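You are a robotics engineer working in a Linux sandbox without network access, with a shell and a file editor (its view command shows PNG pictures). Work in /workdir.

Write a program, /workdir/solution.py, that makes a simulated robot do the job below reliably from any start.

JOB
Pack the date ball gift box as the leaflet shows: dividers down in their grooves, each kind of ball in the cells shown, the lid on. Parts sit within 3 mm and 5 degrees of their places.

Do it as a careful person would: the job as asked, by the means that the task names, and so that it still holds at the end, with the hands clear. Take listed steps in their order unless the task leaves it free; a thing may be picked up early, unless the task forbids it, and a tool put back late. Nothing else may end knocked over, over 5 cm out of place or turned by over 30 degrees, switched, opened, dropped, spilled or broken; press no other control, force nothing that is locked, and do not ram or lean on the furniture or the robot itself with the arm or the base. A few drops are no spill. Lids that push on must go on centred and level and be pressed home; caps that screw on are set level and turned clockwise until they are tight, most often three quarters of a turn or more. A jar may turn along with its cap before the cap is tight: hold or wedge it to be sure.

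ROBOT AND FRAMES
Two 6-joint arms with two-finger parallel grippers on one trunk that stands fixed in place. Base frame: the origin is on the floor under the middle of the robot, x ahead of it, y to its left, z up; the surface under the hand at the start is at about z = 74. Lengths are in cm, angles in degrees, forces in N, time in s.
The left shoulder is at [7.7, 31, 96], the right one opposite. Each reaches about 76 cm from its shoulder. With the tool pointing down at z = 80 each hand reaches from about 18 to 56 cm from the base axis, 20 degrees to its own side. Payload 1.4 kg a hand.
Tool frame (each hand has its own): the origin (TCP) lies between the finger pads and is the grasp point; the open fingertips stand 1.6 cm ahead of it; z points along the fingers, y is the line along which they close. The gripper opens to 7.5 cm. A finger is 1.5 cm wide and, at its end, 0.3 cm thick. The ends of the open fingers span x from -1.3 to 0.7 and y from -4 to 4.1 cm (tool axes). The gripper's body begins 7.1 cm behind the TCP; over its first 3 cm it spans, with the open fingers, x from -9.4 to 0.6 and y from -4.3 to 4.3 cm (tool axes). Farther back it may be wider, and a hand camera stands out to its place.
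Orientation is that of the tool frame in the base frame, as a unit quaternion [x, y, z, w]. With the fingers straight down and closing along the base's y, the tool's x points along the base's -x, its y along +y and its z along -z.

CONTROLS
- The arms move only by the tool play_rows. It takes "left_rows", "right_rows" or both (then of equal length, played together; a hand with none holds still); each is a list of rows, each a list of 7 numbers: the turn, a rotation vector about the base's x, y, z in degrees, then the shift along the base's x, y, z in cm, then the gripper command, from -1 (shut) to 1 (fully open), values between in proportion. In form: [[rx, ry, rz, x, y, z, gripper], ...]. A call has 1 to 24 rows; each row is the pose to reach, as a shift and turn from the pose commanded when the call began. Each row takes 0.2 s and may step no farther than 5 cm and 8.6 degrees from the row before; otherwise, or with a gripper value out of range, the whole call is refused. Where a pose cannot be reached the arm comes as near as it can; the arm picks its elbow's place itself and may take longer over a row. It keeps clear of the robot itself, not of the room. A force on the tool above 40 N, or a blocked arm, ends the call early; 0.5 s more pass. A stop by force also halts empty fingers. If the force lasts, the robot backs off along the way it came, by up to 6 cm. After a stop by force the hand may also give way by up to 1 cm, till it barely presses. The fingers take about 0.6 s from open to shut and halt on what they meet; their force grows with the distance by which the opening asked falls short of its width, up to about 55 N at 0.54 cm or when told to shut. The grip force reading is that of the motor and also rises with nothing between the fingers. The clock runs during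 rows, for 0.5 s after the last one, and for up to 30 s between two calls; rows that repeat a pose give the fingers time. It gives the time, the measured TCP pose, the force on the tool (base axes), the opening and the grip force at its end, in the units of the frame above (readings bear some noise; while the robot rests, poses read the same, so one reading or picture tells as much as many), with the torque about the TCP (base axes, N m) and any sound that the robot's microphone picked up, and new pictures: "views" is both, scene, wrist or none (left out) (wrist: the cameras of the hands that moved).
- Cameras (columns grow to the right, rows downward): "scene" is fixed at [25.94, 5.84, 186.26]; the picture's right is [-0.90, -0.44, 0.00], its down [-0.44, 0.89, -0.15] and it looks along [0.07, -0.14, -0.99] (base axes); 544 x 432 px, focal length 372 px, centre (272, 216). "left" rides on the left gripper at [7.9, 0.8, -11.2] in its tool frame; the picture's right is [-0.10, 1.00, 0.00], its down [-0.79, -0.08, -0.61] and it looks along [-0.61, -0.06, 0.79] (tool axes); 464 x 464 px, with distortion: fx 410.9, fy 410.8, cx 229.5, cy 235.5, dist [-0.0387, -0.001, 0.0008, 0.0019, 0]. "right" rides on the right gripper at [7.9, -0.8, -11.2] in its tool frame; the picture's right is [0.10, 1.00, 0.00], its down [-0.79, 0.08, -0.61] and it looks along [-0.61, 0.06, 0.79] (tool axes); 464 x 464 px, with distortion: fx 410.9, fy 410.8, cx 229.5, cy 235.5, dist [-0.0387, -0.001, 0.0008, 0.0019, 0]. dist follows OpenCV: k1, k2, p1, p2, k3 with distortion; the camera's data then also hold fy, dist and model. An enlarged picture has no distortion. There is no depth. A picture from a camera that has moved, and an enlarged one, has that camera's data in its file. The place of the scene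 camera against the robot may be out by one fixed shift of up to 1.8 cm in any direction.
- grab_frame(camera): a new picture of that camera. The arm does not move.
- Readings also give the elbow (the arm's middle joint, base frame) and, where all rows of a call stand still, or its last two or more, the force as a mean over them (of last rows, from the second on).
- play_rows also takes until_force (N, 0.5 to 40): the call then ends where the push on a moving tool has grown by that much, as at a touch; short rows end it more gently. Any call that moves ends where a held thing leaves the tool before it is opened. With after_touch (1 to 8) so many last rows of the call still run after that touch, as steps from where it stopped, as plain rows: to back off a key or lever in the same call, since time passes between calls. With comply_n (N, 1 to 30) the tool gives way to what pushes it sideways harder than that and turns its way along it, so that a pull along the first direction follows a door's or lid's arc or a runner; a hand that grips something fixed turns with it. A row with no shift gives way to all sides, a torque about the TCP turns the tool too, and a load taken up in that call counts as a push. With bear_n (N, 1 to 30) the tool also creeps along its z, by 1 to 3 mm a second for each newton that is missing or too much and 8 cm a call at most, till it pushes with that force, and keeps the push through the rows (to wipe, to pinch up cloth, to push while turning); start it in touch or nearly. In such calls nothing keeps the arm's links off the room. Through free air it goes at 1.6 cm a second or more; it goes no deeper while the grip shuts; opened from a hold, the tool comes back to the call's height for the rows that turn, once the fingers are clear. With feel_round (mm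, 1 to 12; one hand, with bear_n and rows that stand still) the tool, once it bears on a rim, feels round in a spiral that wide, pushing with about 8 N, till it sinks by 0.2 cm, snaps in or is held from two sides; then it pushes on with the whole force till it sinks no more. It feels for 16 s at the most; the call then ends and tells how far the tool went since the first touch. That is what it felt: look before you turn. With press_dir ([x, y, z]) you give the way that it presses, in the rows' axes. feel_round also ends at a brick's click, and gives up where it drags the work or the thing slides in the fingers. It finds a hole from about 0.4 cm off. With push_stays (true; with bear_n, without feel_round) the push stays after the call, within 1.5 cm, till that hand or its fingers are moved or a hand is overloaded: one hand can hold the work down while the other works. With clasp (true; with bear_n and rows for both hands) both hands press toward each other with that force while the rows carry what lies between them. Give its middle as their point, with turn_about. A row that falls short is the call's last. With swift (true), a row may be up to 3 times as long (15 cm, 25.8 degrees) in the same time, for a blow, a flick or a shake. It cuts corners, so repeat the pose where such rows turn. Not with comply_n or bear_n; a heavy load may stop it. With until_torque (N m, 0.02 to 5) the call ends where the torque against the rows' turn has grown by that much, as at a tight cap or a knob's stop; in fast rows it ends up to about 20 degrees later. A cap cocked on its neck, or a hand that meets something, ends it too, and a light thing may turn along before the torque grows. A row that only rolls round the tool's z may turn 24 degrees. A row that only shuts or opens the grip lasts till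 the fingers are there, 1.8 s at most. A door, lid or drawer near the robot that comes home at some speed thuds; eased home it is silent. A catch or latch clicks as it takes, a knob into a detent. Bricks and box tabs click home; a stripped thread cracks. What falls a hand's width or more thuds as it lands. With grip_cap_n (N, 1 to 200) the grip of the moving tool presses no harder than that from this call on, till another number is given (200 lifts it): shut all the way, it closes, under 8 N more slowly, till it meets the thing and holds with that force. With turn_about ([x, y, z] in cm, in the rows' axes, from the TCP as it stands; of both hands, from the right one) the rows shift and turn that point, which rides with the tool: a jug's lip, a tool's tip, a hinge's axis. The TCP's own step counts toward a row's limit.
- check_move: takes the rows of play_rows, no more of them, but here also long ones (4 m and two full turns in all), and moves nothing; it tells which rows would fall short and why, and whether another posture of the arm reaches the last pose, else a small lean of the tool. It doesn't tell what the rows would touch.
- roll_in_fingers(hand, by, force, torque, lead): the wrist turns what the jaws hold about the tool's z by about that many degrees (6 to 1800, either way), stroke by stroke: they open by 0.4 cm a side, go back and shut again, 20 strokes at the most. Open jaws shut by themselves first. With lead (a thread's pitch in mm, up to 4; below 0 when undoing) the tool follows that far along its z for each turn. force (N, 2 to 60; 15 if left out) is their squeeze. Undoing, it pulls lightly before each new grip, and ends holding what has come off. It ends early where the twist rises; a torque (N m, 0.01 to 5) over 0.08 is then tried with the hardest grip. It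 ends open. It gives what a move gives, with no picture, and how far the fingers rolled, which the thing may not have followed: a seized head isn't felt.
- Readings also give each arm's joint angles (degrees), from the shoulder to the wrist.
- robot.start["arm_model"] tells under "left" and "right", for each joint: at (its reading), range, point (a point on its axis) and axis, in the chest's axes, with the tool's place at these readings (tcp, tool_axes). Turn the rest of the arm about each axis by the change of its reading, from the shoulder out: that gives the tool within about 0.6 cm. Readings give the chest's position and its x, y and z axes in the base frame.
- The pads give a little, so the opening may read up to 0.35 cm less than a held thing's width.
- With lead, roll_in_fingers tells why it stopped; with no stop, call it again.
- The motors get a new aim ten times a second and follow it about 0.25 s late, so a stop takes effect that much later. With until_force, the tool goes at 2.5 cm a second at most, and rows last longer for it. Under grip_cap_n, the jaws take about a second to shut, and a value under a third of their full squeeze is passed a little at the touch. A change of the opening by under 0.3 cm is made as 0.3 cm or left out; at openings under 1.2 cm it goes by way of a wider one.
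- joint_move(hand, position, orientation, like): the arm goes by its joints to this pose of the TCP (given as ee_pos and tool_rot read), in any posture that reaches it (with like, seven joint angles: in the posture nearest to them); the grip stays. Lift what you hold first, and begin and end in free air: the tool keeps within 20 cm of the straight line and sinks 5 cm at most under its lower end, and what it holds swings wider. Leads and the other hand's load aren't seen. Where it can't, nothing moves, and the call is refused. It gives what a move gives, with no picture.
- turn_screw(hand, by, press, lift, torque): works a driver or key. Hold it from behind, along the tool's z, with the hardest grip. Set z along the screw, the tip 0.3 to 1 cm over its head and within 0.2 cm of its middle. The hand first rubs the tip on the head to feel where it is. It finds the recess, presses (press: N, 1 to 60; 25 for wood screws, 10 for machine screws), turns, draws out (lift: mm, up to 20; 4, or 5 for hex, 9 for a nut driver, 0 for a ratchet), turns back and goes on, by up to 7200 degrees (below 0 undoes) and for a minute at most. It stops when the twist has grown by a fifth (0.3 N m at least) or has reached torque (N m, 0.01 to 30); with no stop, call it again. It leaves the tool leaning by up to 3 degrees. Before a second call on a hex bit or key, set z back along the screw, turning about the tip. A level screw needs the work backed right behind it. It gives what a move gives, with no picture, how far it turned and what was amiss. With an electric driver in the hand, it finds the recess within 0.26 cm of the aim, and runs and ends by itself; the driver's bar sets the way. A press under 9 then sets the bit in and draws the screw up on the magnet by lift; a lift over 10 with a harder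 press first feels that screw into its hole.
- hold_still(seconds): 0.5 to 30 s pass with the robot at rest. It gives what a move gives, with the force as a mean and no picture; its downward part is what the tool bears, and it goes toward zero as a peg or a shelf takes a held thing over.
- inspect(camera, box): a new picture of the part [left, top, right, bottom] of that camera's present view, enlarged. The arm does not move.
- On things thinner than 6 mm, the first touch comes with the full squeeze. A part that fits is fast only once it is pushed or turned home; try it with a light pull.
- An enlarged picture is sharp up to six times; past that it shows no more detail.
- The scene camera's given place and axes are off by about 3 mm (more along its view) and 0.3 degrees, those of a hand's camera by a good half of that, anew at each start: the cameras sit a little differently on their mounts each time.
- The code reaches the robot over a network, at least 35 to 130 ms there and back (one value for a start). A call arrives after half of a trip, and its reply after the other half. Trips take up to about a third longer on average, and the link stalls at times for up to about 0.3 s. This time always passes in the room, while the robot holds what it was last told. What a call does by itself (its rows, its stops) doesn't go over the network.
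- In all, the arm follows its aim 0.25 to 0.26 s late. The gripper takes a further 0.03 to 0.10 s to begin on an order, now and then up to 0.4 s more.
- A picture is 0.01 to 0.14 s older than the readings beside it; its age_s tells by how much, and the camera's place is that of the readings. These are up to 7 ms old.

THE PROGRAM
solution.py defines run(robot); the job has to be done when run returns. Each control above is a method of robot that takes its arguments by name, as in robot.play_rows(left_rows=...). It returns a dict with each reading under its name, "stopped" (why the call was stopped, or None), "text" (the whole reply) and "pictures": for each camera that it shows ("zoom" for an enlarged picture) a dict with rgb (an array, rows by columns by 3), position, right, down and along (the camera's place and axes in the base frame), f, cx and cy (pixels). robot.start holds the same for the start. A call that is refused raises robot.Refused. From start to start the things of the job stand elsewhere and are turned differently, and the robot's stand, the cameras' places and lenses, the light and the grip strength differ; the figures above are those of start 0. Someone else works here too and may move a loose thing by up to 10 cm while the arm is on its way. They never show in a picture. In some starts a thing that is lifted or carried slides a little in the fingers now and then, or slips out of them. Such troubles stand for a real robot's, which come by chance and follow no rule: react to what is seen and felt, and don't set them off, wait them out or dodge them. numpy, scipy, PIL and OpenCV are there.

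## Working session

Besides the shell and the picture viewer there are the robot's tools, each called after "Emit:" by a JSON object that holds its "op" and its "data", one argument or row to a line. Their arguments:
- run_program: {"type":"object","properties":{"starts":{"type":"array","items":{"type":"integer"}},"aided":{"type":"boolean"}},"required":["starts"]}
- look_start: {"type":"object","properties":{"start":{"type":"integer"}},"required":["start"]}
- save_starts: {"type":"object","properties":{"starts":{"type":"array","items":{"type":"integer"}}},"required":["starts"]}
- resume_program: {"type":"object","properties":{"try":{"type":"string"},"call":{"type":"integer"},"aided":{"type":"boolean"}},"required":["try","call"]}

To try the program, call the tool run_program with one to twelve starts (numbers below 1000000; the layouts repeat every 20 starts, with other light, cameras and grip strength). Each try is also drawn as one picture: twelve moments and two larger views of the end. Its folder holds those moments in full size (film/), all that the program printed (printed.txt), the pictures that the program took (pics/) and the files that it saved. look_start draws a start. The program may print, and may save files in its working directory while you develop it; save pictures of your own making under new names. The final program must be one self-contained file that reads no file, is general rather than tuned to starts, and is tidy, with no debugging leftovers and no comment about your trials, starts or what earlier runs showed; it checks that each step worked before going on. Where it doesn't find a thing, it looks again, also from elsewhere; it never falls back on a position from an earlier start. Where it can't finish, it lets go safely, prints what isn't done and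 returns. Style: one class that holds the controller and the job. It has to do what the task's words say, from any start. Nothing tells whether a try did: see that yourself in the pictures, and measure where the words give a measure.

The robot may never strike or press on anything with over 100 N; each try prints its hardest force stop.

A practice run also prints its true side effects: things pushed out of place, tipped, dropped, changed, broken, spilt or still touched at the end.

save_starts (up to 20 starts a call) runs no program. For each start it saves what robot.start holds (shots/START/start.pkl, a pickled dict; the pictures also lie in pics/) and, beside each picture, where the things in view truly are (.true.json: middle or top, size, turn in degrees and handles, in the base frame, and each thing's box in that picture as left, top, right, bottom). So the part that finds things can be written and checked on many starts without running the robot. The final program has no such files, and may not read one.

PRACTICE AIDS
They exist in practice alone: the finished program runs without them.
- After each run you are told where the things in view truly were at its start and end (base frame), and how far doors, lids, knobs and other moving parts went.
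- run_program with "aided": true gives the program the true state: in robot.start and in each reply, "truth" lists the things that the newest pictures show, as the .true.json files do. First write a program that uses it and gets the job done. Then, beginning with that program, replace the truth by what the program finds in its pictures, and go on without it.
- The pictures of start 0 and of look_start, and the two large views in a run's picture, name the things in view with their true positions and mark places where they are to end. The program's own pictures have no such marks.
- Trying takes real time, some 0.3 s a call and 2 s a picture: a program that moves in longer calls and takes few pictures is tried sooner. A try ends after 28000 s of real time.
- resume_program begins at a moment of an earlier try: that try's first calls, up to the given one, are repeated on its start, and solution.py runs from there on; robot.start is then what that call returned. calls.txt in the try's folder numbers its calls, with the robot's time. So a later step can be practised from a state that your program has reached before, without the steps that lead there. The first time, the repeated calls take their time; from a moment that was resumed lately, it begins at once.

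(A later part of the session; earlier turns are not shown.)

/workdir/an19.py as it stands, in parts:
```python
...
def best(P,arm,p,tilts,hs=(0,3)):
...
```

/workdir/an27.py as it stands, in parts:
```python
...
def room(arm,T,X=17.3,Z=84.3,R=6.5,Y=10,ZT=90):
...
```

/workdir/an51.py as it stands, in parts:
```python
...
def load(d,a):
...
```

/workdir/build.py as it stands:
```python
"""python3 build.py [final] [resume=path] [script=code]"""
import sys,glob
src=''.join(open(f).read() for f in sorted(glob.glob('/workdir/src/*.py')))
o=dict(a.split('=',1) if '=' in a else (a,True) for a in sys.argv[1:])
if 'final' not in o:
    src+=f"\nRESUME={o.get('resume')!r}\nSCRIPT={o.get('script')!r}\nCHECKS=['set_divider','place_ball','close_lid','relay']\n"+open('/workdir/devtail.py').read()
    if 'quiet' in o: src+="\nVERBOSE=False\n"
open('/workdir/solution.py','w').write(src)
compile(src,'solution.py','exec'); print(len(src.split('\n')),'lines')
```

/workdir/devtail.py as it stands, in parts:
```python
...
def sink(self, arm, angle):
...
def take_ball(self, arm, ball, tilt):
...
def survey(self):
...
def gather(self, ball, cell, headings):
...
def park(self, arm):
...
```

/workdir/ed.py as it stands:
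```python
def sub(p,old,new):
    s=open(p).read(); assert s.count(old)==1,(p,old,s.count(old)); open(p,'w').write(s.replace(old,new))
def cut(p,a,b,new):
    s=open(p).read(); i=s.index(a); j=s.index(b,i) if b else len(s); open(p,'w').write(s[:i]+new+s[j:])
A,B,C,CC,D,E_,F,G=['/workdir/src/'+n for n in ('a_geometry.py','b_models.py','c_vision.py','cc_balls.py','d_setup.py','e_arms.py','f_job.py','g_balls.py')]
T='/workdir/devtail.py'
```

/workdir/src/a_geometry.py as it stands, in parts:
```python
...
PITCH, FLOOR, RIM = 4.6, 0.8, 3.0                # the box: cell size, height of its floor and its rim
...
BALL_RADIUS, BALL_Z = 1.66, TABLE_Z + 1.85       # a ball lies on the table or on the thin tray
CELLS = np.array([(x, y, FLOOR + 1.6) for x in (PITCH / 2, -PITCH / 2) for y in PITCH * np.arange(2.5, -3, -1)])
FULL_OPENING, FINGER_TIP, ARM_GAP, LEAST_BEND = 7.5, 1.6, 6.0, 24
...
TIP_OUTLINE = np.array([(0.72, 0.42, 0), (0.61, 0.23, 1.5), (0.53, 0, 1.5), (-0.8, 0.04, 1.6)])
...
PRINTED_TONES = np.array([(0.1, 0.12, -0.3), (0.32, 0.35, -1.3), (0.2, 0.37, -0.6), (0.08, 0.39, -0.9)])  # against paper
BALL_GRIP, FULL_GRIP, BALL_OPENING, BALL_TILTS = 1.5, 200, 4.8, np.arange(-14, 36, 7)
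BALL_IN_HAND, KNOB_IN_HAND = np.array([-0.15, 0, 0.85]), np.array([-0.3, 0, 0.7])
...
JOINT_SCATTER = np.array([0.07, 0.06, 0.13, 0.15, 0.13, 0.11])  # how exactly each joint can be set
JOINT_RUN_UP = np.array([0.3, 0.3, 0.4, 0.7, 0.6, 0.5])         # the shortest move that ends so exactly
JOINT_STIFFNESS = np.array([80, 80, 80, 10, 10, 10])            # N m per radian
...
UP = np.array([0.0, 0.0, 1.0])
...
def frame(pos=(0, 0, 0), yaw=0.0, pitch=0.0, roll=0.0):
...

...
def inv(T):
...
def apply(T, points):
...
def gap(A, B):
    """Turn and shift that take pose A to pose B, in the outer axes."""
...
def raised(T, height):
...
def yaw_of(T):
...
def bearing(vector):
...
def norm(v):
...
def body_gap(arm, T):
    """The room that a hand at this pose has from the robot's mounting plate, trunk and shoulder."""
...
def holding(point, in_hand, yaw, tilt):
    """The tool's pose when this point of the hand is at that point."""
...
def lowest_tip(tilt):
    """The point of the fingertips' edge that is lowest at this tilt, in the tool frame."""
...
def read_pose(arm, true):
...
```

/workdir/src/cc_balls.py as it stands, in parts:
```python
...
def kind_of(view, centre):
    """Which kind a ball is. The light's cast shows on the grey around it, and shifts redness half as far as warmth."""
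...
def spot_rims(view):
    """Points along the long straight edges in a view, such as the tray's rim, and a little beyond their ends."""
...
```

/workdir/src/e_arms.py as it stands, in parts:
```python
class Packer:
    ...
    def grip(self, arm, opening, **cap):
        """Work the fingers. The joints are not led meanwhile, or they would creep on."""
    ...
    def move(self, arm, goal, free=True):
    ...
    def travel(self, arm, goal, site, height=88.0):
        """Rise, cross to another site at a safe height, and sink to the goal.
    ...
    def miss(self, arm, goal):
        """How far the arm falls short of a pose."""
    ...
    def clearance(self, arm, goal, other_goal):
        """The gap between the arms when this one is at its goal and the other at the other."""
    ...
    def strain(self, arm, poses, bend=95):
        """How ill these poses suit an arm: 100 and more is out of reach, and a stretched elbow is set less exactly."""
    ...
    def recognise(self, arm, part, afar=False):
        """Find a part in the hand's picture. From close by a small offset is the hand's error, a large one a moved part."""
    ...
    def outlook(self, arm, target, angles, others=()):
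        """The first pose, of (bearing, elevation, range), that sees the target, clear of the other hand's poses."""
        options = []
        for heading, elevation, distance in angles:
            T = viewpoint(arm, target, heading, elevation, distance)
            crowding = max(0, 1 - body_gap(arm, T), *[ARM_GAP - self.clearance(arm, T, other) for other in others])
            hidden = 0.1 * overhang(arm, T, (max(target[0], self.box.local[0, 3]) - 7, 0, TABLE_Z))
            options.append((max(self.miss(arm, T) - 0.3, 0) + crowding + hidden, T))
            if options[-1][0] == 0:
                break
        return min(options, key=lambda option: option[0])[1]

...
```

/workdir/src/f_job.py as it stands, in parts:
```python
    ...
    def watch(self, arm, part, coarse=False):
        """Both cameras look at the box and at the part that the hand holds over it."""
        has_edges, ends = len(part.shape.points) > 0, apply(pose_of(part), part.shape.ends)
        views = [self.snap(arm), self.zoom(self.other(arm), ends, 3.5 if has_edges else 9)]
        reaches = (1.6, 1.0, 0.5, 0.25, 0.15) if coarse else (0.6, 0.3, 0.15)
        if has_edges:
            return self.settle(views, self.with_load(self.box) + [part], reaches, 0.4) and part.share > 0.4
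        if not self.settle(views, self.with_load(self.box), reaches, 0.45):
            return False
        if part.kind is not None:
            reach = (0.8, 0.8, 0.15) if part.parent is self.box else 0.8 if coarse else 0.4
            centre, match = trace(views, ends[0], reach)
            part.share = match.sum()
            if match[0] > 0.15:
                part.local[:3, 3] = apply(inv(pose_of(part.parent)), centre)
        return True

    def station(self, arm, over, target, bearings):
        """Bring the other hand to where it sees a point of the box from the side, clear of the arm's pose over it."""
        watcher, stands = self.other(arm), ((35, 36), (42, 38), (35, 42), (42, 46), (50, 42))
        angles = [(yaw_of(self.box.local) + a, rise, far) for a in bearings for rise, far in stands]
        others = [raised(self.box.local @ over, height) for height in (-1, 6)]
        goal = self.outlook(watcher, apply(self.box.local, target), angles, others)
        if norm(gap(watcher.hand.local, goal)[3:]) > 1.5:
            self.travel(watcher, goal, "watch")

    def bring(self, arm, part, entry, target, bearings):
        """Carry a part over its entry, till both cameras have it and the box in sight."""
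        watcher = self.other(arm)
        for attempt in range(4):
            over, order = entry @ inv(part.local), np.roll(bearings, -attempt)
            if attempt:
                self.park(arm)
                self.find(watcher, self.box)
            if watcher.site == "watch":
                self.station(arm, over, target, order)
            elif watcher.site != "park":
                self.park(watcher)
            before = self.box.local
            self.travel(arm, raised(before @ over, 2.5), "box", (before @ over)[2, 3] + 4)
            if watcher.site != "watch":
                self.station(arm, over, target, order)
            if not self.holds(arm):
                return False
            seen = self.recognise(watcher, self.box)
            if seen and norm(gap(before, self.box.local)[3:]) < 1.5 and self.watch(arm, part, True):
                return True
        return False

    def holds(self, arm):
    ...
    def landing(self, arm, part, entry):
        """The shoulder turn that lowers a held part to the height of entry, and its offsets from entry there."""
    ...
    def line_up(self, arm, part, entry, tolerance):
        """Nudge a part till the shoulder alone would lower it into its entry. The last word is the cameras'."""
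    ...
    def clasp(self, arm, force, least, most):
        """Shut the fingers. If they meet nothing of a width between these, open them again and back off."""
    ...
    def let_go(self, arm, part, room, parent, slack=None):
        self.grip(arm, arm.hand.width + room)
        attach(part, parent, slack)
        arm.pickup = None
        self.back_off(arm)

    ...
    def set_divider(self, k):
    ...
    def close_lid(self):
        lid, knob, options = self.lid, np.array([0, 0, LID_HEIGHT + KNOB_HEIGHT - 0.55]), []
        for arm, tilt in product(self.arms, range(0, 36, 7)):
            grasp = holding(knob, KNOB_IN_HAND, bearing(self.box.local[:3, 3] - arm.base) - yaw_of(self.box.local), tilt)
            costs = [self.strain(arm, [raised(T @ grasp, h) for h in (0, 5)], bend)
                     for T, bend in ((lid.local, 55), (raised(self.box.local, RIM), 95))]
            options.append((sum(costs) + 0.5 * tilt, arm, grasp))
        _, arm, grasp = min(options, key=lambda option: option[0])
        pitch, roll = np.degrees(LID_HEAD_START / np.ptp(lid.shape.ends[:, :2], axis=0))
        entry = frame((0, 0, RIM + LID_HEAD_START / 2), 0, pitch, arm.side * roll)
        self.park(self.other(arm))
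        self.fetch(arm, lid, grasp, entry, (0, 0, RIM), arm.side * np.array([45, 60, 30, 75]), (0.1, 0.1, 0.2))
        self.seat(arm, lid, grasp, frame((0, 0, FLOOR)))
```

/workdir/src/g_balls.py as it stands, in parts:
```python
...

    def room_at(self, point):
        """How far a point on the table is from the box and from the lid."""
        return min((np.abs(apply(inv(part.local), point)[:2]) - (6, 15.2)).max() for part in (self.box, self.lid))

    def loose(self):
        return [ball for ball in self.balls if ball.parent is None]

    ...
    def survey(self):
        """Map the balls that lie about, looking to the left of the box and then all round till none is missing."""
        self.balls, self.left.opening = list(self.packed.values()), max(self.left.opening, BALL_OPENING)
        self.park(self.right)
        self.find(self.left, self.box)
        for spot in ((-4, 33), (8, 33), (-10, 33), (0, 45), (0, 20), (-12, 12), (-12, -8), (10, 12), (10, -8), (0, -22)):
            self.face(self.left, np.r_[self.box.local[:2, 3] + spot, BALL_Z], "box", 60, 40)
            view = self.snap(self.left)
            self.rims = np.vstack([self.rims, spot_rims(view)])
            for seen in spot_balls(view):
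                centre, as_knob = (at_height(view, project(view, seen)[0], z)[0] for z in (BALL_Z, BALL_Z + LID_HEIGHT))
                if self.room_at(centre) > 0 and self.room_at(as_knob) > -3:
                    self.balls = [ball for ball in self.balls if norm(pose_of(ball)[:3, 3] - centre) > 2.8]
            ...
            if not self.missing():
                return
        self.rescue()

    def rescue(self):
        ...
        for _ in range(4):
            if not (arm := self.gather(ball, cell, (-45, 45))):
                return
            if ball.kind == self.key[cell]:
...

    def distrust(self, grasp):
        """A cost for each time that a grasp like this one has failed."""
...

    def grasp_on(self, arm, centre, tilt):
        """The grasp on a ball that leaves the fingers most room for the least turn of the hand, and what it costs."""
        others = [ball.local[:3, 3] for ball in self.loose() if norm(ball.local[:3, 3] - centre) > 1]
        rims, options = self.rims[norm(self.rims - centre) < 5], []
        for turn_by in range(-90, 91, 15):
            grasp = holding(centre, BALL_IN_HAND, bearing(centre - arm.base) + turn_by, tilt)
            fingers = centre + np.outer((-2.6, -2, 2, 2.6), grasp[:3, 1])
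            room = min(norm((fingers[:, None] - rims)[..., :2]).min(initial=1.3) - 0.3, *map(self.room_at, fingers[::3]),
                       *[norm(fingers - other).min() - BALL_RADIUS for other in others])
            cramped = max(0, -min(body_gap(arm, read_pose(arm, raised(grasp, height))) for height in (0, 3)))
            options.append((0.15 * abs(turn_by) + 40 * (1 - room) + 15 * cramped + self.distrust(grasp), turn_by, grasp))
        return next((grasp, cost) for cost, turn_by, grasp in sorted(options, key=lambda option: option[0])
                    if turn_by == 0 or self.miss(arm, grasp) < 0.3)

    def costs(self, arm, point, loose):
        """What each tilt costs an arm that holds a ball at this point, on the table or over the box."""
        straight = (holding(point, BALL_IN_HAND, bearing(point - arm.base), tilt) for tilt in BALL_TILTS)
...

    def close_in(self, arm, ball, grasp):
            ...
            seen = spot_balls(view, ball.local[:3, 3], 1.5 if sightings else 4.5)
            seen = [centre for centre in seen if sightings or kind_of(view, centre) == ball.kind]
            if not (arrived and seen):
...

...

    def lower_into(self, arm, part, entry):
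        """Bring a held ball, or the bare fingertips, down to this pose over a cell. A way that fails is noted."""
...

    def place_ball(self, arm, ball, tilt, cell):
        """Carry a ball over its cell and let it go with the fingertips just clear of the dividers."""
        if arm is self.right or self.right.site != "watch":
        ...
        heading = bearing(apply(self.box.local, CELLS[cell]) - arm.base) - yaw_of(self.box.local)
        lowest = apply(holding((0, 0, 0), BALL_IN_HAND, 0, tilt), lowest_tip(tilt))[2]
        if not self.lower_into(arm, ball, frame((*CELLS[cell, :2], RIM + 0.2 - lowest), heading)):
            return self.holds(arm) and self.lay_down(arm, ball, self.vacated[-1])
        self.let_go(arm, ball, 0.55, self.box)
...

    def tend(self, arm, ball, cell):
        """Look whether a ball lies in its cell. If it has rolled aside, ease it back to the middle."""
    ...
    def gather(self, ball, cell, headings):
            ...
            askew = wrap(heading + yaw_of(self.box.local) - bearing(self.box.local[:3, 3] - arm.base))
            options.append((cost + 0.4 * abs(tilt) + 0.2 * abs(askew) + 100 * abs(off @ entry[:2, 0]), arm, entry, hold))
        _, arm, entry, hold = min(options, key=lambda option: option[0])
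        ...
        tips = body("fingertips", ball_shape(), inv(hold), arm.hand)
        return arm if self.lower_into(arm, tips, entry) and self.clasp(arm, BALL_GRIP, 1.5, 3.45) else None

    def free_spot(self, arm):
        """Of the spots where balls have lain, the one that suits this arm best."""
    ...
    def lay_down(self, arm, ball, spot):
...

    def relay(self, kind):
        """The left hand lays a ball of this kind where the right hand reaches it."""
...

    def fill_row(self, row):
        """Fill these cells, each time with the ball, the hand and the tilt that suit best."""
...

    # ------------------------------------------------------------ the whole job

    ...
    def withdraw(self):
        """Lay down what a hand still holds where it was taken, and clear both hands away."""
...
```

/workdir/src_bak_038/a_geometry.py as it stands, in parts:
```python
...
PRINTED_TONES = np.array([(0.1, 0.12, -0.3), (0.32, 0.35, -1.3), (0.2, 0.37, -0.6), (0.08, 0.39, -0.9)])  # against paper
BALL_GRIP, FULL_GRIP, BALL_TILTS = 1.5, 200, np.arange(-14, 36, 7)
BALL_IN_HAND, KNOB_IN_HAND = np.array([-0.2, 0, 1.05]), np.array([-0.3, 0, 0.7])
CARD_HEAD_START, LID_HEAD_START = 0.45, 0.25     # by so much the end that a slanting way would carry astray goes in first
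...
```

View /workdir/v/m.png

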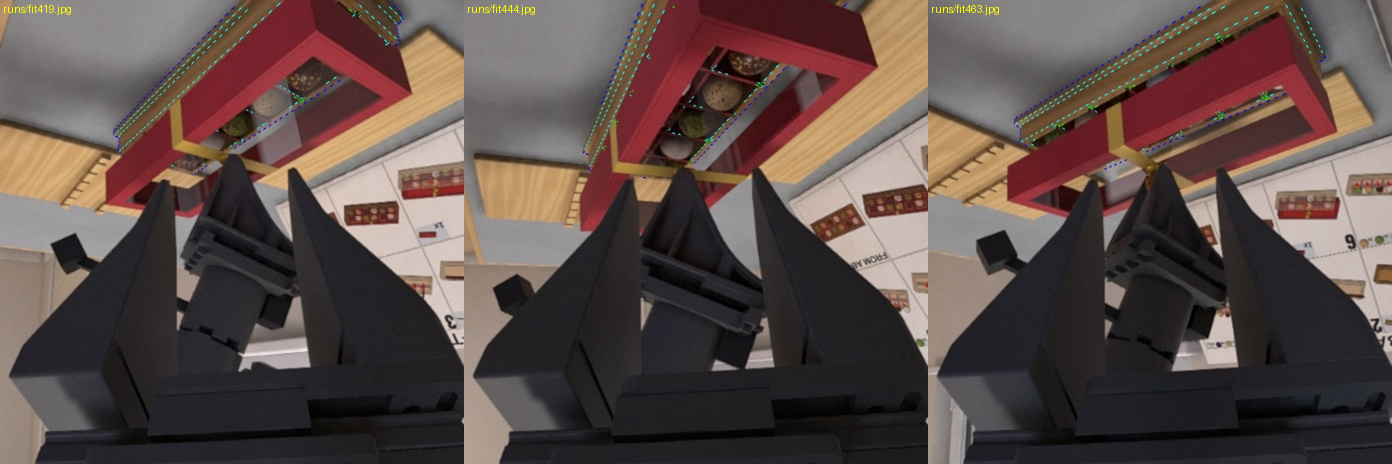

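```bash
cd /workdir && cat > e1.py <<'EOF'
from ed import *
# watcher finds the box while the lid is still high
sub(F,'''            self.travel(arm, raised(before @ over, 2.5), "box", (before @ over)[2, 3] + 4)
''','''            self.travel(arm, raised(before @ over, 7 if part is self.lid else 2.5), "box", (before @ over)[2, 3] + 4)
''')
sub(F,'''            seen = self.recognise(watcher, self.box)
            if seen and norm(gap(before, self.box.local)[3:]) < 1.5 and self.watch(arm, part, True):
                return True
''','''            if self.recognise(watcher, self.box) and norm(gap(before, self.box.local)[3:]) < 1.5:
                if part is self.lid:
                    self.move(arm, raised(self.box.local @ over, 2.5))
                if self.watch(arm, part, True):
                    return True
''')
sub(F,"for height in (-1, 6)]","for height in (-1, 7)]")
sub(F,"entry, (0, 0, RIM), arm.side","entry, (0, -3 * arm.side, RIM), arm.side")
sub(F,"if match[0] > 0.15:","if match[0] > 0.15 or part.parent is self.box:")
sub(F,'''        self.grip(arm, arm.hand.width + room)
''','''        """Open the fingers and rise. Fingers that have wedged in a cell are eased first, or they would lift the box."""
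        self.grip(arm, arm.hand.width + room)
        if arm.hand.width < arm.opening - 0.15:
            self.grip(arm, arm.hand.width - 0.25)
''')
sub(E_,'''            crowding = max(0, 1 - body_gap(arm, T), *[ARM_GAP - self.clearance(arm, T, other) for other in others])
''','''            crowding = max(0, 1 - body_gap(arm, T), *[ARM_GAP - self.clearance(arm, T, other) for other in others])
''')
sub(E_,"options.append((max(self.miss(arm, T) - 0.3, 0) + crowding + hidden, T))","options.append((0.05 * self.strain(arm, [T], 40) + crowding + hidden, T))")
sub(G,'''        """How far a point on the table is from the box and from the lid."""
        return min((np.abs(apply(inv(part.local), point)[:2]) - (6, 15.2)).max() for part in (self.box, self.lid))
''','''        """How far a point on the table is from the box, from the lid and from the wedge behind it where the leaflet is."""
        in_box, (x, y, _) = (apply(inv(part.local), point) for part in (self.box, self.lid))
        return min((np.abs(in_box[:2]) - (6, 15.2)).max(), max(-x - 6, abs(y) - 15.2 - max(x - 3, 0)))
''')
sub(G,"if self.room_at(centre) > 0 and self.room_at(as_knob) > -3:","if self.room_at(centre) > 0 and self.room_at(as_knob) > -3:")
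sub(G,"if sightings or kind_of(view, centre) == ball.kind]","if sightings or (kind_of(view, centre) == ball.kind and self.room_at(centre) > -1)]")
cut(G,'    def lower_into(','    def place_ball(','''    def lower_into(self, arm, part, cell, heading):
        """Bring a held ball, or the bare fingertips, over a cell till the tips are just clear of the dividers."""
        def entry():
            return frame((*CELLS[cell, :2], RIM + 0.2 - apply(inv(part.local), TIP_OUTLINE)[:, 2].min()), heading)
        for _ in range(2):
            if self.bring(arm, part, entry(), entry()[:3, 3], arm.side * np.array([70, 55, 40, 85])):
                if self.line_up(arm, part, entry(), (0.1, 0.1, 1)):
                    self.sink(arm, self.landing(arm, part, entry())[0])
                    return self.holds(arm)
            if not self.holds(arm):
                return False
        self.failures.append(self.box.local @ entry() @ inv(part.local))
        return False

''')
sub(G,'''        lowest = apply(holding((0, 0, 0), BALL_IN_HAND, 0, tilt), lowest_tip(tilt))[2]
        if not self.lower_into(arm, ball, frame((*CELLS[cell, :2], RIM + 0.2 - lowest), heading)):
''','''        if not self.lower_into(arm, ball, cell, heading):
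''')
sub(G,'''"""Carry a ball over its cell and let it go with the fingertips just clear of the dividers."""''','''"""Carry a ball over its cell and let it drop in. If the hand cannot get there, the ball is laid back."""''')
sub(G,"100 * abs(off @ entry[:2, 0]), arm, entry, hold))","100 * abs(off @ entry[:2, 0]), arm, entry, hold))")
sub(G,'''        return arm if self.lower_into(arm, tips, entry) and self.clasp(arm, BALL_GRIP, 1.5, 3.45) else None
''','''        if self.lower_into(arm, tips, cell, yaw_of(entry)):
            self.grip(arm, CAGE_OPENING, grip_cap_n=BALL_GRIP)
            return arm
''')
sub(G,'''            if not (arm := self.gather(ball, cell, (-45, 45))):
''','''            if not ((arm := self.gather(ball, cell, (-45, 45))) and self.clasp(arm, BALL_GRIP, 1.5, 3.45)):
''')
sub(A,"BALL_GRIP, FULL_GRIP, BALL_OPENING, BALL_TILTS = 1.5, 200, 4.8, np.arange(-14, 36, 7)","BALL_GRIP, FULL_GRIP, BALL_TILTS = 1.5, 200, np.arange(-14, 36, 7)\nBALL_OPENING, CAGE_OPENING = 4.8, 2.9            # round a loose ball; round the top of one that lies in its cell")
EOF
python3 e1.py; python3 build.py resume=/workdir/runs/041_start57/state282.pkl script="P.fill_row([0])" quiet; grep -n "def lowest_tip" -A4 src/a_geometry.py
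```

```text
1704 lines
191:def lowest_tip(tilt):
192-    """The point of the fingertips' edge that is lowest at this tilt, in the tool frame."""
193-    return np.array([np.clip(tilt / 20 - 0.15, -0.8, 0.5), 0, FINGER_TIP])
194-
195-
```

Emit:
{"op": "resume_program", "data": {
  "try": "041_start57",
  "call": 282,
  "aided": true
}}

```text
start 57: the program ran to its end; ended at 470 s after 36 calls; force stops 0; side effects: none; picture: runs/042_start57/film.png
truly, at the start (base frame, cm): wooden gift box middle [39.2, -11.5, 75.5], turned -97.0 degrees; long divider middle [40.0, -32.5, 76.3], turned 6.0 degrees; short divider middle [40.3, -35.6, 76.3], turned 6.0 degrees; short divider middle [40.6, -38.6, 76.3], turned 6.0 degrees; short divider middle [40.9, -41.7, 76.3], turned 6.0 degrees; short divider middle [41.2, -44.8, 76.3], turned 6.0 degrees; short divider middle [41.5, -47.9, 76.3], turned 6.0 degrees; coconut ball middle [48.3, 34.8, 75.6], turned 66.0 degrees; plain date ball middle [48.6, 26.7, 76.0], turned 48.0 degrees; sesame ball middle [30.6, 26.6, 76.0], turned -72.0 degrees; pistachio ball middle [42.1, 28.1, 76.0], turned 92.0 degrees; coconut ball middle [44.5, 20.3, 76.0], turned 164.0 degrees; plain date ball middle [51.9, 21.3, 76.0], turned -87.0 degrees; sesame ball middle [50.2, 14.4, 76.0], turned 92.0 degrees; pistachio ball middle [36.9, 26.0, 76.0], turned -76.0 degrees; coconut ball middle [31.2, 33.7, 75.6], turned -161.0 degrees
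truly, at the end (base frame, cm): wooden gift box middle [38.3, -11.9, 75.5], turned -97.0 degrees; long divider middle [38.3, -11.9, 75.9], turned 83.0 degrees; short divider middle [37.1, -21.0, 75.9], turned -6.0 degrees; short divider middle [37.8, -16.4, 75.9], turned -6.0 degrees; short divider middle [38.3, -11.9, 75.9], turned -7.0 degrees; short divider middle [38.8, -7.3, 75.9], turned -7.0 degrees; short divider middle [39.4, -2.7, 75.9], turned -7.0 degrees; coconut ball middle [48.3, 34.8, 75.6], turned 66.0 degrees; plain date ball middle [48.6, 26.7, 76.0], turned 48.0 degrees; sesame ball middle [30.6, 26.6, 76.0], turned -72.0 degrees; pistachio ball middle [42.1, 28.1, 76.0], turned 92.0 degrees; coconut ball middle [41.8, -0.7, 76.4], turned 136.0 degrees; plain date ball middle [51.9, 21.3, 76.0], turned -87.0 degrees; sesame ball middle [50.2, 14.4, 76.0], turned 92.0 degrees; pistachio ball middle [36.9, 26.0, 76.0], turned -76.0 degrees; coconut ball middle [31.2, 33.7, 75.6], turned -161.0 degrees
cpu 4 calls 318
```

```bash
cd /workdir && cat > s1.py <<'EOF'
P.fill_row([0])
for cell in (0,2):
  ball=P.packed[cell]
  for d in ((.6,.6),(-.6,.6),(.6,-.6),(-.6,-.6),(0.6,0),(0,-.6)):
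    print('== push',cell,d); d=np.r_[d,0]
    CELLS[cell]+=d; ball.local=frame(CELLS[cell]-d); arm=P.gather(ball,cell,range(-90,90,15)); P.let_go(arm,ball,0.5,P.box); CELLS[cell]-=d
    P.tend(arm,ball,cell)
EOF
python3 build.py resume=/workdir/runs/041_start57/state282.pkl script="$(cat s1.py)" quiet
```

```text
1704 lines
```

Emit:
{"op": "resume_program", "data": {
  "try": "041_start57",
  "call": 282,
  "aided": true
}}

```text
start 57: the program ran to its end; ended at 1061 s after 467 calls; force stops 0; side effects: none; picture: runs/043_start57/film.png
truly, at the start (base frame, cm): wooden gift box middle [39.2, -11.5, 75.5], turned -97.0 degrees; long divider middle [40.0, -32.5, 76.3], turned 6.0 degrees; short divider middle [40.3, -35.6, 76.3], turned 6.0 degrees; short divider middle [40.6, -38.6, 76.3], turned 6.0 degrees; short divider middle [40.9, -41.7, 76.3], turned 6.0 degrees; short divider middle [41.2, -44.8, 76.3], turned 6.0 degrees; short divider middle [41.5, -47.9, 76.3], turned 6.0 degrees; coconut ball middle [48.3, 34.8, 75.6], turned 66.0 degrees; plain date ball middle [48.6, 26.7, 76.0], turned 48.0 degrees; sesame ball middle [30.6, 26.6, 76.0], turned -72.0 degrees; pistachio ball middle [42.1, 28.1, 76.0], turned 92.0 degrees; coconut ball middle [44.5, 20.3, 76.0], turned 164.0 degrees; plain date ball middle [51.9, 21.3, 76.0], turned -87.0 degrees; sesame ball middle [50.2, 14.4, 76.0], turned 92.0 degrees; pistachio ball middle [36.9, 26.0, 76.0], turned -76.0 degrees; coconut ball middle [31.2, 33.7, 75.6], turned -161.0 degrees
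truly, at the end (base frame, cm): wooden gift box middle [38.2, -12.0, 75.5], turned -97.0 degrees; long divider middle [38.1, -11.9, 75.9], turned 83.0 degrees; short divider middle [37.0, -21.1, 75.9], turned -7.0 degrees; short divider middle [37.5, -16.6, 75.9], turned -7.0 degrees; short divider middle [38.2, -12.0, 75.9], turned -7.0 degrees; short divider middle [38.7, -7.4, 75.9], turned -7.0 degrees; short divider middle [39.3, -2.9, 75.9], turned -7.0 degrees; sesame ball middle [30.6, 26.6, 76.0], turned -72.0 degrees; coconut ball middle [41.9, -1.0, 76.4], turned 139.0 degrees; sesame ball middle [50.2, 14.4, 76.0], turned 92.0 degrees; pistachio ball middle [36.9, 26.0, 76.0], turned -76.0 degrees; coconut ball middle [31.2, 33.7, 75.6], turned -161.0 degrees; plain date ball middle [38.7, 14.5, 76.0], turned -66.0 degrees; sesame ball middle [40.7, -10.0, 76.4], turned 47.0 degrees; window lid middle [55.5, -11.7, 78.1], turned -89.0 degrees; lid board middle [55.5, -11.7, 74.5], turned -89.0 degrees
cpu 58 calls 749
```

```bash
cd /workdir && grep "^== push\|^gathered\|^rests\|!!\|Error" runs/043_start57/dev.txt | awk '/^== push/{printf "\n%s %s %s:",$3,$4,$5; skip=1; next} /^gathered/{if(skip){skip=0}else printf " [%s %s]",substr($2,1,1),$3; next} /^rests/{sub(/^rests [^ ]* /,""); sub(/ true.*/,""); printf " %s",$0; next} {print}' | cut -c1-260
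```

```text
 [-0.27 -0.08  0.07] [l 2.96] [-0.04 -0.12  0.09]
0 (0.6, 0.6): [0.6  0.46 0.05] [l 2.96] [0.19 0.01 0.06]
0 (-0.6, 0.6): [-0.4   0.61  0.05] [r 2.85] [-0.11 -0.05  0.08]
0 (0.6, -0.6): [ 0.34 -0.51  0.08] [r 2.85] [0.14 0.11 0.09]
0 (-0.6, -0.6): [-0.48 -0.53  0.07] [l 2.96] [-0.04 -0.11  0.05]
0 (0.6, 0): [ 0.37 -0.15  0.06] [r 2.92] [ 0.1  -0.08  0.1 ]
0 (0, -0.6): [ 0.07 -0.32  0.12] [r 2.96] [ 0.09 -0.14  0.1 ]
2 (0.6, 0.6): !! in the way: right 545
 [ 0.43  0.25 -0.08] [r 2.85] [-0.03  0.04 -0.05]
2 (-0.6, 0.6): [-0.33  0.32  0.1 ] [r 2.92] [-0.04  0.08  0.07]
2 (0.6, -0.6): [ 0.56 -0.42  0.1 ] [r 2.89] [ 0.11 -0.05  0.07]
2 (-0.6, -0.6): [-0.29 -0.51  0.09] [r 2.92] [-0.04 -0.11  0.01]
2 (0.6, 0): [ 0.43 -0.12  0.09] [r 2.96] [-0.    0.    0.08]
2 (0, -0.6): !! in the way: right 711
 [ 0.02 -0.4   0.1 ] [r 2.85] [-0.   -0.03  0.08]
```

```bash
cd /workdir && cat > an50.py <<'EOF'
import pickle,glob,sys,numpy as np
for d in sorted(sum([glob.glob(f'runs/{int(r):03d}_*') for r in sys.argv[1:]],[])):
    try: L=pickle.load(open(d+'/log.pkl','rb'))
    except Exception: continue
    last={}; out=[]; hands=None
    for n,l in enumerate(L):
        for t in l[2].get('truth') or []:
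            if 'ball' in t['name'] or 'divider' in t['name']: continue
            c=np.array(t['centre'])
            if t['name'] in last and np.linalg.norm(c-last[t['name']][0])>1.5 and not (t['name']=='window lid' and n>len(L)-70):
                out.append(f"{t['name']} {last[t['name']][1]}-{n+1} {(c-last[t['name']][0]).round(1)}")
            last[t['name']]=c,n+1
    # balls that moved on the table far from any grasp
    seen={}
    for n,l in enumerate(L[:240]):
        for t in l[2].get('truth') or []:
            if 'ball' in t['name']: seen.setdefault(t['name'],set()).add(tuple(np.round(t['centre'][:2])))
    for k,v in seen.items():
        v=np.array(list(v)); u=[]
        for p in v:
            if all(np.linalg.norm(p-q)>1.6 for q in u): u.append(p)
        if len(u)>3: out.append(f'{k} x{len(u)}')
    if out: print(d[5:],*out,sep=' | ')
print(sorted(last))
EOF
python3 an50.py 31 33 35 37 38 39 41
```

```text
037_start22 | pistachio ball x4
041_start46 | wooden gift box 518-519 [-1.   0.7  2.6] | wooden gift box 521-522 [-0.8 -0.1 -2.6]
['wooden gift box']
```

```bash
cd /workdir && cat > an50.py <<'EOF'
import pickle,glob,sys,numpy as np
for d in sorted(sum([glob.glob(f'runs/{int(r):03d}_*') for r in sys.argv[1:]],[])):
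    try: L=pickle.load(open(d+'/log.pkl','rb'))
    except Exception: continue
    spots=[]; div=[]; names={}
    for n,l in enumerate(L):
        T=l[2].get('truth') or []
        box=[t for t in T if t['name']=='wooden gift box']
        for t in T:
            c=np.array(t['centre'])
            if 'ball' in t['name']:
                if c[2]<76.05 and all(np.linalg.norm(c[:2]-s[1][:2])>2 for s in spots): spots.append((n+1,c,t['name'][:4]))
            elif 'divider' in t['name']:
                if abs(c[2]-76.3)<.06 and c[1]<-15 and all(np.linalg.norm(c[:2]-s[1][:2])>1.2 for s in div): div.append((n+1,c))
            elif t['name'] not in('wooden gift box','window lid'):
                names.setdefault(t['name'],[]).append(c)
    mv={k:np.ptp(v,axis=0).max().round(1) for k,v in names.items() if np.ptp(v,axis=0).max()>0.3}
    if len(spots)>12 or len(div)>6 or mv: print(d[5:],len(spots),[(s[0],s[2],*s[1][:2]) for s in spots[11:]] if len(spots)>12 else '',[(n,*c[:2]) for n,c in div[6:]],mv)
EOF
python3 an50.py 31 33 35 37 38 39 41 | sed 's/np.float64//g' | cut -c1-260
```

```text
031_start20 11  [(90, (42.7), (-23.7))] {}
```

```bash
cd /workdir && cat > s1.py <<'EOF'
def jolt(part, d, yaw, frame=frame): part.local = frame(d) @ part.local @ frame(yaw=yaw); print('JOLT', part.name, d, yaw)
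jolt(P.rack,(5,-8,0),12); jolt(P.box,(-4,8,0),-15); P.set_divider(5); P.survey()
for b in P.loose(): b.local[:2,3]+=(3,6)
P.fill_row([0]); jolt(P.box,(6,-7,0),12); P.fill_row([1])
for cell,f in ((2,.3),(3,.7),(4,.9),(5,1.0),(6,.8),(7,.5),(9,.95)):
    P.robot.drop=f; P.fill_row([cell])
P.fill_row([8,10,11])
jolt(P.lid,(-3,9,0),-14); jolt(P.box,(4,8,0),10); P.robot.drop=.3
P.close_lid(); P.withdraw()
EOF
python3 build.py resume=/workdir/runs/041_start45/state215.pkl script="$(cat s1.py)"
```

```text
1702 lines
```

Emit:
{"op": "resume_program", "data": {
  "try": "041_start45",
  "call": 215,
  "aided": true
}}

```text
start 45: the program ran to its end; ended at 2881 s after 1291 calls; force stops 0; side effects: none; picture: runs/044_start45/film.png
truly, at the start (base frame, cm): wooden gift box middle [39.7, -4.9, 75.5], turned -90.0 degrees; long divider middle [42.1, -26.6, 76.3], turned -5.0 degrees; short divider middle [41.9, -29.7, 76.3], turned -5.0 degrees; short divider middle [41.6, -32.8, 76.3], turned -5.0 degrees; short divider middle [41.4, -35.9, 76.3], turned -5.0 degrees; short divider middle [41.1, -39.0, 76.3], turned -5.0 degrees; short divider middle [40.9, -42.0, 76.3], turned -5.0 degrees; coconut ball middle [41.7, 30.0, 76.0], turned 62.0 degrees; plain date ball middle [48.6, 31.7, 76.0], turned 48.0 degrees; sesame ball middle [34.2, 31.0, 76.0], turned 29.0 degrees; pistachio ball middle [52.1, 39.0, 75.6], turned 62.0 degrees; coconut ball middle [42.1, 38.1, 75.6], turned 83.0 degrees; plain date ball middle [48.9, 25.2, 76.0], turned 87.0 degrees; sesame ball middle [30.6, 25.4, 76.0], turned 110.0 degrees; pistachio ball middle [33.1, 39.1, 75.6], turned 152.0 degrees; coconut ball middle [43.3, 23.4, 76.0], turned 150.0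 degrees
truly, at the end (base frame, cm): wooden gift box middle [38.4, -5.9, 75.5], turned -91.0 degrees; long divider middle [38.4, -5.9, 75.9], turned 89.0 degrees; short divider middle [38.3, -15.1, 75.9], turned 0.0 degrees; short divider middle [38.3, -10.5, 75.9], turned -1.0 degrees; short divider middle [38.4, -5.9, 75.9], turned -1.0 degrees; short divider middle [38.4, -1.4, 75.9], turned -1.0 degrees; short divider middle [38.4, 3.2, 75.9], turned -1.0 degrees; coconut ball middle [41.0, 5.5, 76.4], turned 24.0 degrees; plain date ball middle [40.7, 1.1, 76.4], turned 71.0 degrees; sesame ball middle [40.5, -3.5, 76.4], turned -22.0 degrees; pistachio ball middle [45.3, 23.8, 76.0], turned 125.0 degrees; coconut ball middle [40.3, -12.8, 76.4], turned -57.0 degrees; plain date ball middle [40.0, -17.1, 76.4], turned 35.0 degrees; sesame ball middle [36.4, 12.4, 75.6], turned -142.0 degrees; pistachio ball middle [40.6, -8.1, 76.4], turned 34.0 degrees; coconut ball middle [46.3, -6.7, 75.6], turned 38.0 degrees
FAILED RuntimeError('not all balls could be found and taken')
cpu 309 calls 1506
```

```bash
cd /workdir && python3 summ.py 44; grep "^JOLT\|^DROP\|^surveyed\|!!\|^== rescue" runs/044_start45/dev.txt | cut -c1-150
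```

```text
044_start45 215:D5(75 p3 2N) 290:B0l14(47 0.65/0.73 0.02/0.06) 337:B1l14(42 0.13/0.18) 379:B2l21(20 DROP) 399:B2l21(44 0.27/0.31 0.18/0.17) 443:B3l28(28 DROP) 471:B3l28(34 0.11/0.16) 505:B4l35(31 DROP) 536:B4r21(23 miss) 559:B4l28(52 0.21/0.23) 611:B5l35(29 DROP) 640:B5l35(31 0.04/0.12) 671:B6l0(84 DROP) 755:B6l0(69 0.61 0.09) 824:B7l0(33 DROP) 857:rescue(21 0.15) 878:R1(27 miss) 905:R1(27 miss) 932:R1(29 miss) 961:rescue(48) 1009:rescue(43) 1052:R1(29 miss) 1081:R1(27 miss) 1108:R1(27 miss) 1135:R1(29 miss) 1164:rescue(46) 1210:rescue(48) 1258:R1(27 miss) 1285:R1(27 miss) 1312:R1(29 miss) 1341:R1(34 miss) 1375:R1(27 miss) 1402:R1(39 miss) 1441:rescue(45) 1486:rescue(20)
   RuntimeError: not all balls could be found and taken
JOLT rack (5, -8, 0) 12
JOLT box (-4, 8, 0) -15
surveyed 12 [(3, 37, 21), (2, 31, 27), (3, 33, 40), (2, 34, 32), (2, 30, 21), (1, 49, 21), (0, 43, 40), (1, 49, 27), (0, 42, 32), (1, 49, 33), (3, 53,
JOLT box (6, -7, 0) 12
DROP at row 4 of 18
surveyed 10 [(3, 34, 40), (2, 35, 32), (2, 34, 22), (2, 31, 21), (1, 50, 21), (0, 43, 40), (1, 50, 27), (3, 40, 21), (3, 53, 40), (0, 44, 25)]
DROP at row 7 of 17
surveyed 12 [(1, 48, 27), (1, 48, 21), (0, 42, 40), (3, 33, 41), (3, 52, 40), (2, 33, 23), (0, 45, 24), (3, 54, 39), (1, 51, 25), (2, 32, 20), (1, 51,
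DROP at row 12 of 20
surveyed 11 [(1, 48, 21), (1, 48, 27), (0, 42, 40), (3, 52, 40), (2, 33, 23), (1, 51, 19), (2, 32, 20), (3, 54, 38), (2, 35, 22), (1, 51, 25), (0, 47,
surveyed 9 [(1, 48, 21), (0, 42, 40), (3, 52, 40), (3, 54, 39), (2, 32, 20), (1, 51, 19), (2, 35, 22), (1, 51, 25), (0, 47, -7)]
DROP at row 13 of 20
surveyed 7 [(1, 48, 27), (3, 52, 40), (3, 54, 38), (2, 32, 18), (2, 36, 20), (1, 51, 26), (0, 47, -6)]
DROP at row 9 of 18
surveyed 6 [(3, 51, 40), (3, 54, 39), (2, 32, 18), (2, 37, 11), (0, 48, -7), (1, 48, -19)]
DROP at row 7 of 21
== rescue
surveyed 4 [(2, 38, 12), (3, 47, 25), (0, 48, -7), (1, 48, -19)]
surveyed 5 [(3, 44, 26), (2, 38, 11), (3, 47, 25), (0, 48, -7), (1, 48, -19)]
surveyed 4 [(2, 37, 11), (3, 47, 24), (0, 48, -7), (1, 48, -19)]
== rescue
surveyed 3 [(2, 37, 12), (3, 47, 25), (0, 48, -7)]
== rescue
surveyed 3 [(2, 37, 11), (3, 47, 25), (0, 48, -7)]
surveyed 4 [(2, 37, 11), (3, 47, 24), (0, 48, -7), (1, 48, -19)]
surveyed 4 [(2, 38, 11), (3, 47, 24), (0, 48, -7), (1, 48, -19)]
surveyed 5 [(3, 44, 26), (2, 37, 11), (3, 47, 24), (0, 48, -7), (1, 48, -19)]
surveyed 4 [(2, 38, 11), (3, 47, 24), (0, 48, -7), (1, 48, -19)]
== rescue
surveyed 3 [(2, 37, 11), (3, 47, 25), (0, 48, -7)]
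== rescue
surveyed 3 [(2, 37, 12), (3, 47, 25), (0, 48, -7)]
surveyed 4 [(2, 37, 11), (3, 47, 25), (0, 48, -7), (1, 48, -19)]
surveyed 4 [(2, 37, 11), (3, 47, 25), (0, 48, -7), (1, 48, -19)]
surveyed 4 [(2, 37, 11), (3, 47, 24), (0, 48, -7), (1, 48, -19)]
surveyed 4 [(2, 37, 11), (3, 47, 24), (0, 47, -6), (1, 47, -18)]
surveyed 5 [(2, 37, 12), (0, 48, -8), (3, 47, 25), (0, 47, -6), (1, 47, -15)]
surveyed 5 [(3, 44, 26), (2, 37, 12), (0, 47, -6), (3, 47, 25), (1, 48, -18)]
== rescue
surveyed 3 [(2, 38, 14), (3, 47, 25), (0, 48, -6)]
== rescue
surveyed 3 [(2, 37, 12), (3, 47, 25), (0, 48, -7)]
```

```bash
cd /workdir && cat > e1.py <<'EOF'
from ed import *
cut(G,'    def room_at(','    def loose(','''    def room_at(self, points):
        """How far points on the table are from the box, from the lid and from the wedge behind it where the leaflet is."""
        (u, v, _), (x, y, _) = (apply(inv(part.local), points).T for part in (self.box, self.lid))
        return np.minimum(np.maximum(abs(u) - 6, abs(v) - 15.2), np.maximum(-x - 6, abs(y) - 15.2 - np.maximum(x - 3, 0)))

''')
sub(G,'''            self.rims = np.vstack([self.rims, spot_rims(view)])
''','''            rims = spot_rims(view)
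            self.rims = np.vstack([self.rims, rims[self.room_at(rims) > 4]])
''')
cut(G,'    def grasp_on(','    def costs(','''    def grasp_on(self, arm, centre, tilt):
        """The grasp on a ball that leaves the fingers most room for the least turn of the hand, and what it costs."""
        others = np.array([ball.local[:3, 3] for ball in self.loose() if norm(ball.local[:3, 3] - centre) > 1])
        rims, options = self.rims[norm(self.rims - centre) < 5], []
        for turn_by in range(-90, 91, 15):
            grasp = holding(centre, BALL_IN_HAND, bearing(centre - arm.base) + turn_by, tilt)
            tips = (centre + np.outer((-2.6, -2, 2, 2.6), grasp[:3, 1]))[:, None]
            rooms = (norm((tips - rims)[..., :2]) - 0.3, norm(tips - others.reshape(-1, 3)) - BALL_RADIUS,
                     self.room_at(apply(grasp, OPEN_FINGERS)))
            cramped = max(0, -min(body_gap(arm, read_pose(arm, raised(grasp, height))) for height in (0, 3)))
            cost = 0.15 * abs(turn_by) + 40 * sum(1 - room.min(initial=1) for room in rooms) + 15 * cramped
            options.append((cost + self.distrust(grasp), turn_by, grasp))
        return next((grasp, cost) for cost, turn_by, grasp in sorted(options, key=lambda option: option[0])
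                    if turn_by == 0 or self.miss(arm, grasp) < 0.3)

''')
sub(A,"UP = np.array(","OPEN_FINGERS = np.array([(x, y, z) for x, z in ((0, 1.6), (-3, -1.6), (1, -1)) for y in (-2.7, 2.7)])\nUP = np.array(")
cut(G,'    def relay(','    # ------------------------------------------------------------ the whole job','''    def best_relay(self, kind):
        """The cost, ball, tilt and spot with which the left hand best lays a ball of this kind out for the right."""
        spot, balls = self.free_spot(self.right), [ball for ball in self.loose() if ball.kind == kind]
        costs = np.array([self.costs(self.left, ball.local[:3, 3], True) for ball in balls])
        costs += self.costs(self.left, spot, True)
        return costs.min(), balls[costs.min(1).argmin()], BALL_TILTS[costs.min(0).argmin()], spot

    def relay(self, ball, tilt, spot):
        self.park(self.right)
        return self.take_ball(self.left, ball, tilt) and self.lay_down(self.left, ball, spot)

    def fill_cell(self, cells):
        """Go for one of these cells, with the ball, the hand and the tilt that suit best. Tells whether that went well."""
        options = []
        for arm in self.arms:
            there = {cell: self.costs(arm, apply(self.box.local, CELLS[cell] + UP), False) for cell in cells}
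            for ball in self.loose():
                if fitting := [cell for cell in cells if self.key[cell] == ball.kind]:
                    here, far = self.costs(arm, ball.local[:3, 3], True), 0.3 * norm(ball.local[:3, 3] - self.right.base)
                    options += [(cost + far, cost, arm, ball, tilt, cell) for cell in fitting
                                for cost, tilt in zip(np.maximum(here, there[cell]), BALL_TILTS)]
        if not options:
            return False
        _, cost, arm, ball, tilt, cell = min(options, key=lambda option: option[0])
        if cost > 50 and self.vacated:
            detour, *relay = self.best_relay(ball.kind)
            if detour < cost - 5:
                return self.relay(*relay)
        return self.place_ball(arm, ball, tilt, cell)

    def fill_row(self, row):
        for _ in range(20):
            if not (cells := [cell for cell in row if cell not in self.packed]):
                return
            if not self.fill_cell(cells):
                self.survey()
        raise RuntimeError("not all balls could be found and taken")

''')
EOF
python3 e1.py; cat > s1.py <<'EOF'
def jolt(part, d, yaw, frame=frame): part.local = frame(d) @ part.local @ frame(yaw=yaw); print('JOLT', part.name, d, yaw)
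P.rims=P.rims[:0]; P.survey()
P.fill_row([8,9,10,11])
jolt(P.lid,(-3,9,0),-14); jolt(P.box,(4,8,0),10); P.robot.drop=.3
P.close_lid(); P.withdraw()
EOF
python3 build.py resume=/workdir/runs/044_start45/state878.pkl script="$(cat s1.py)"
```

```text
1704 linesTraceback (most recent call last):
  File "/workdir/e1.py", line 28, in <module>
    sub(A,"UP = np.array(","OPEN_FINGERS = np.array([(x, y, z) for x, z in ((0, 1.6), (-3, -1.6), (1, -1)) for y in (-2.7, 2.7)])\nUP = np.array(")
    ~~~^^^^^^^^^^^^^^^^^^^^^^^^^^^^^^^^^^^^^^^^^^^^^^^^^^^^^^^^^^^^^^^^^^^^^^^^^^^^^^^^^^^^^^^^^^^^^^^^^^^^^^^^^^^^^^^^^^^^^^^^^^^^^^^^^^^^^^^^^^^^
  File "/workdir/ed.py", line 2, in sub
    s=open(p).read(); assert s.count(old)==1,(p,old,s.count(old)); open(p,'w').write(s.replace(old,new))
                             ^^^^^^^^^^^^^^^
AssertionError: ('/workdir/src/a_geometry.py', 'UP = np.array(', 2)
```

Emit:
{"op": "resume_program", "data": {
  "try": "044_start45",
  "call": 878,
  "aided": true
}}

```text
start 45: the program ran to its end; ended at 1586 s after 23 calls; force stops 0; side effects: none; picture: runs/045_start45/film.png
truly, at the start (base frame, cm): wooden gift box middle [39.7, -4.9, 75.5], turned -90.0 degrees; long divider middle [42.1, -26.6, 76.3], turned -5.0 degrees; short divider middle [41.9, -29.7, 76.3], turned -5.0 degrees; short divider middle [41.6, -32.8, 76.3], turned -5.0 degrees; short divider middle [41.4, -35.9, 76.3], turned -5.0 degrees; short divider middle [41.1, -39.0, 76.3], turned -5.0 degrees; short divider middle [40.9, -42.0, 76.3], turned -5.0 degrees; coconut ball middle [41.7, 30.0, 76.0], turned 62.0 degrees; plain date ball middle [48.6, 31.7, 76.0], turned 48.0 degrees; sesame ball middle [34.2, 31.0, 76.0], turned 29.0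 degrees; pistachio ball middle [52.1, 39.0, 75.6], turned 62.0 degrees; coconut ball middle [42.1, 38.1, 75.6], turned 83.0 degrees; plain date ball middle [48.9, 25.2, 76.0], turned 87.0 degrees; sesame ball middle [30.6, 25.4, 76.0], turned 110.0 degrees; pistachio ball middle [33.1, 39.1, 75.6], turned 152.0 degrees; coconut ball middle [43.3, 23.4, 76.0], turned 150.0 degrees
truly, at the end (base frame, cm): wooden gift box middle [38.9, -5.6, 75.5], turned -89.0 degrees; long divider middle [38.9, -5.6, 75.9], turned 91.0 degrees; short divider middle [39.1, -14.8, 75.9], turned 2.0 degrees; short divider middle [39.0, -10.2, 75.9], turned 2.0 degrees; short divider middle [38.9, -5.6, 75.9], turned 1.0 degrees; short divider middle [38.8, -1.1, 75.9], turned 1.0 degrees; short divider middle [38.7, 3.5, 75.9], turned 1.0 degrees; coconut ball middle [41.0, 5.9, 76.4], turned 27.0 degrees; plain date ball middle [41.0, 1.5, 76.4], turned 73.0 degrees; sesame ball middle [40.9, -3.1, 76.4], turned -20.0 degrees; pistachio ball middle [45.3, 23.8, 76.0], turned 125.0 degrees; coconut ball middle [41.1, -12.4, 76.4], turned -55.0 degrees; plain date ball middle [41.5, -17.0, 76.4], turned 40.0 degrees; sesame ball middle [36.4, 12.4, 75.6], turned -142.0 degrees; pistachio ball middle [41.2, -7.7, 76.4], turned 36.0 degrees; coconut ball middle [46.3, -6.7, 75.6], turned 38.0 degrees
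FAILED NameError("name 'OPEN_FINGERS' is not defined")
cpu 7 calls 901
```

```bash
cd /workdir && python3 summ.py 45; grep "^JOLT\|^DROP\|^surveyed\|!!\|^== rescue\|^take" runs/045_start45/dev.txt | cut -c1-150 | head -40
```

```text
045_start45 
   NameError: name 'OPEN_FINGERS' is not defined
surveyed 4 [(2, 38, 12), (3, 47, 25), (0, 48, -7), (1, 48, -19)]
```

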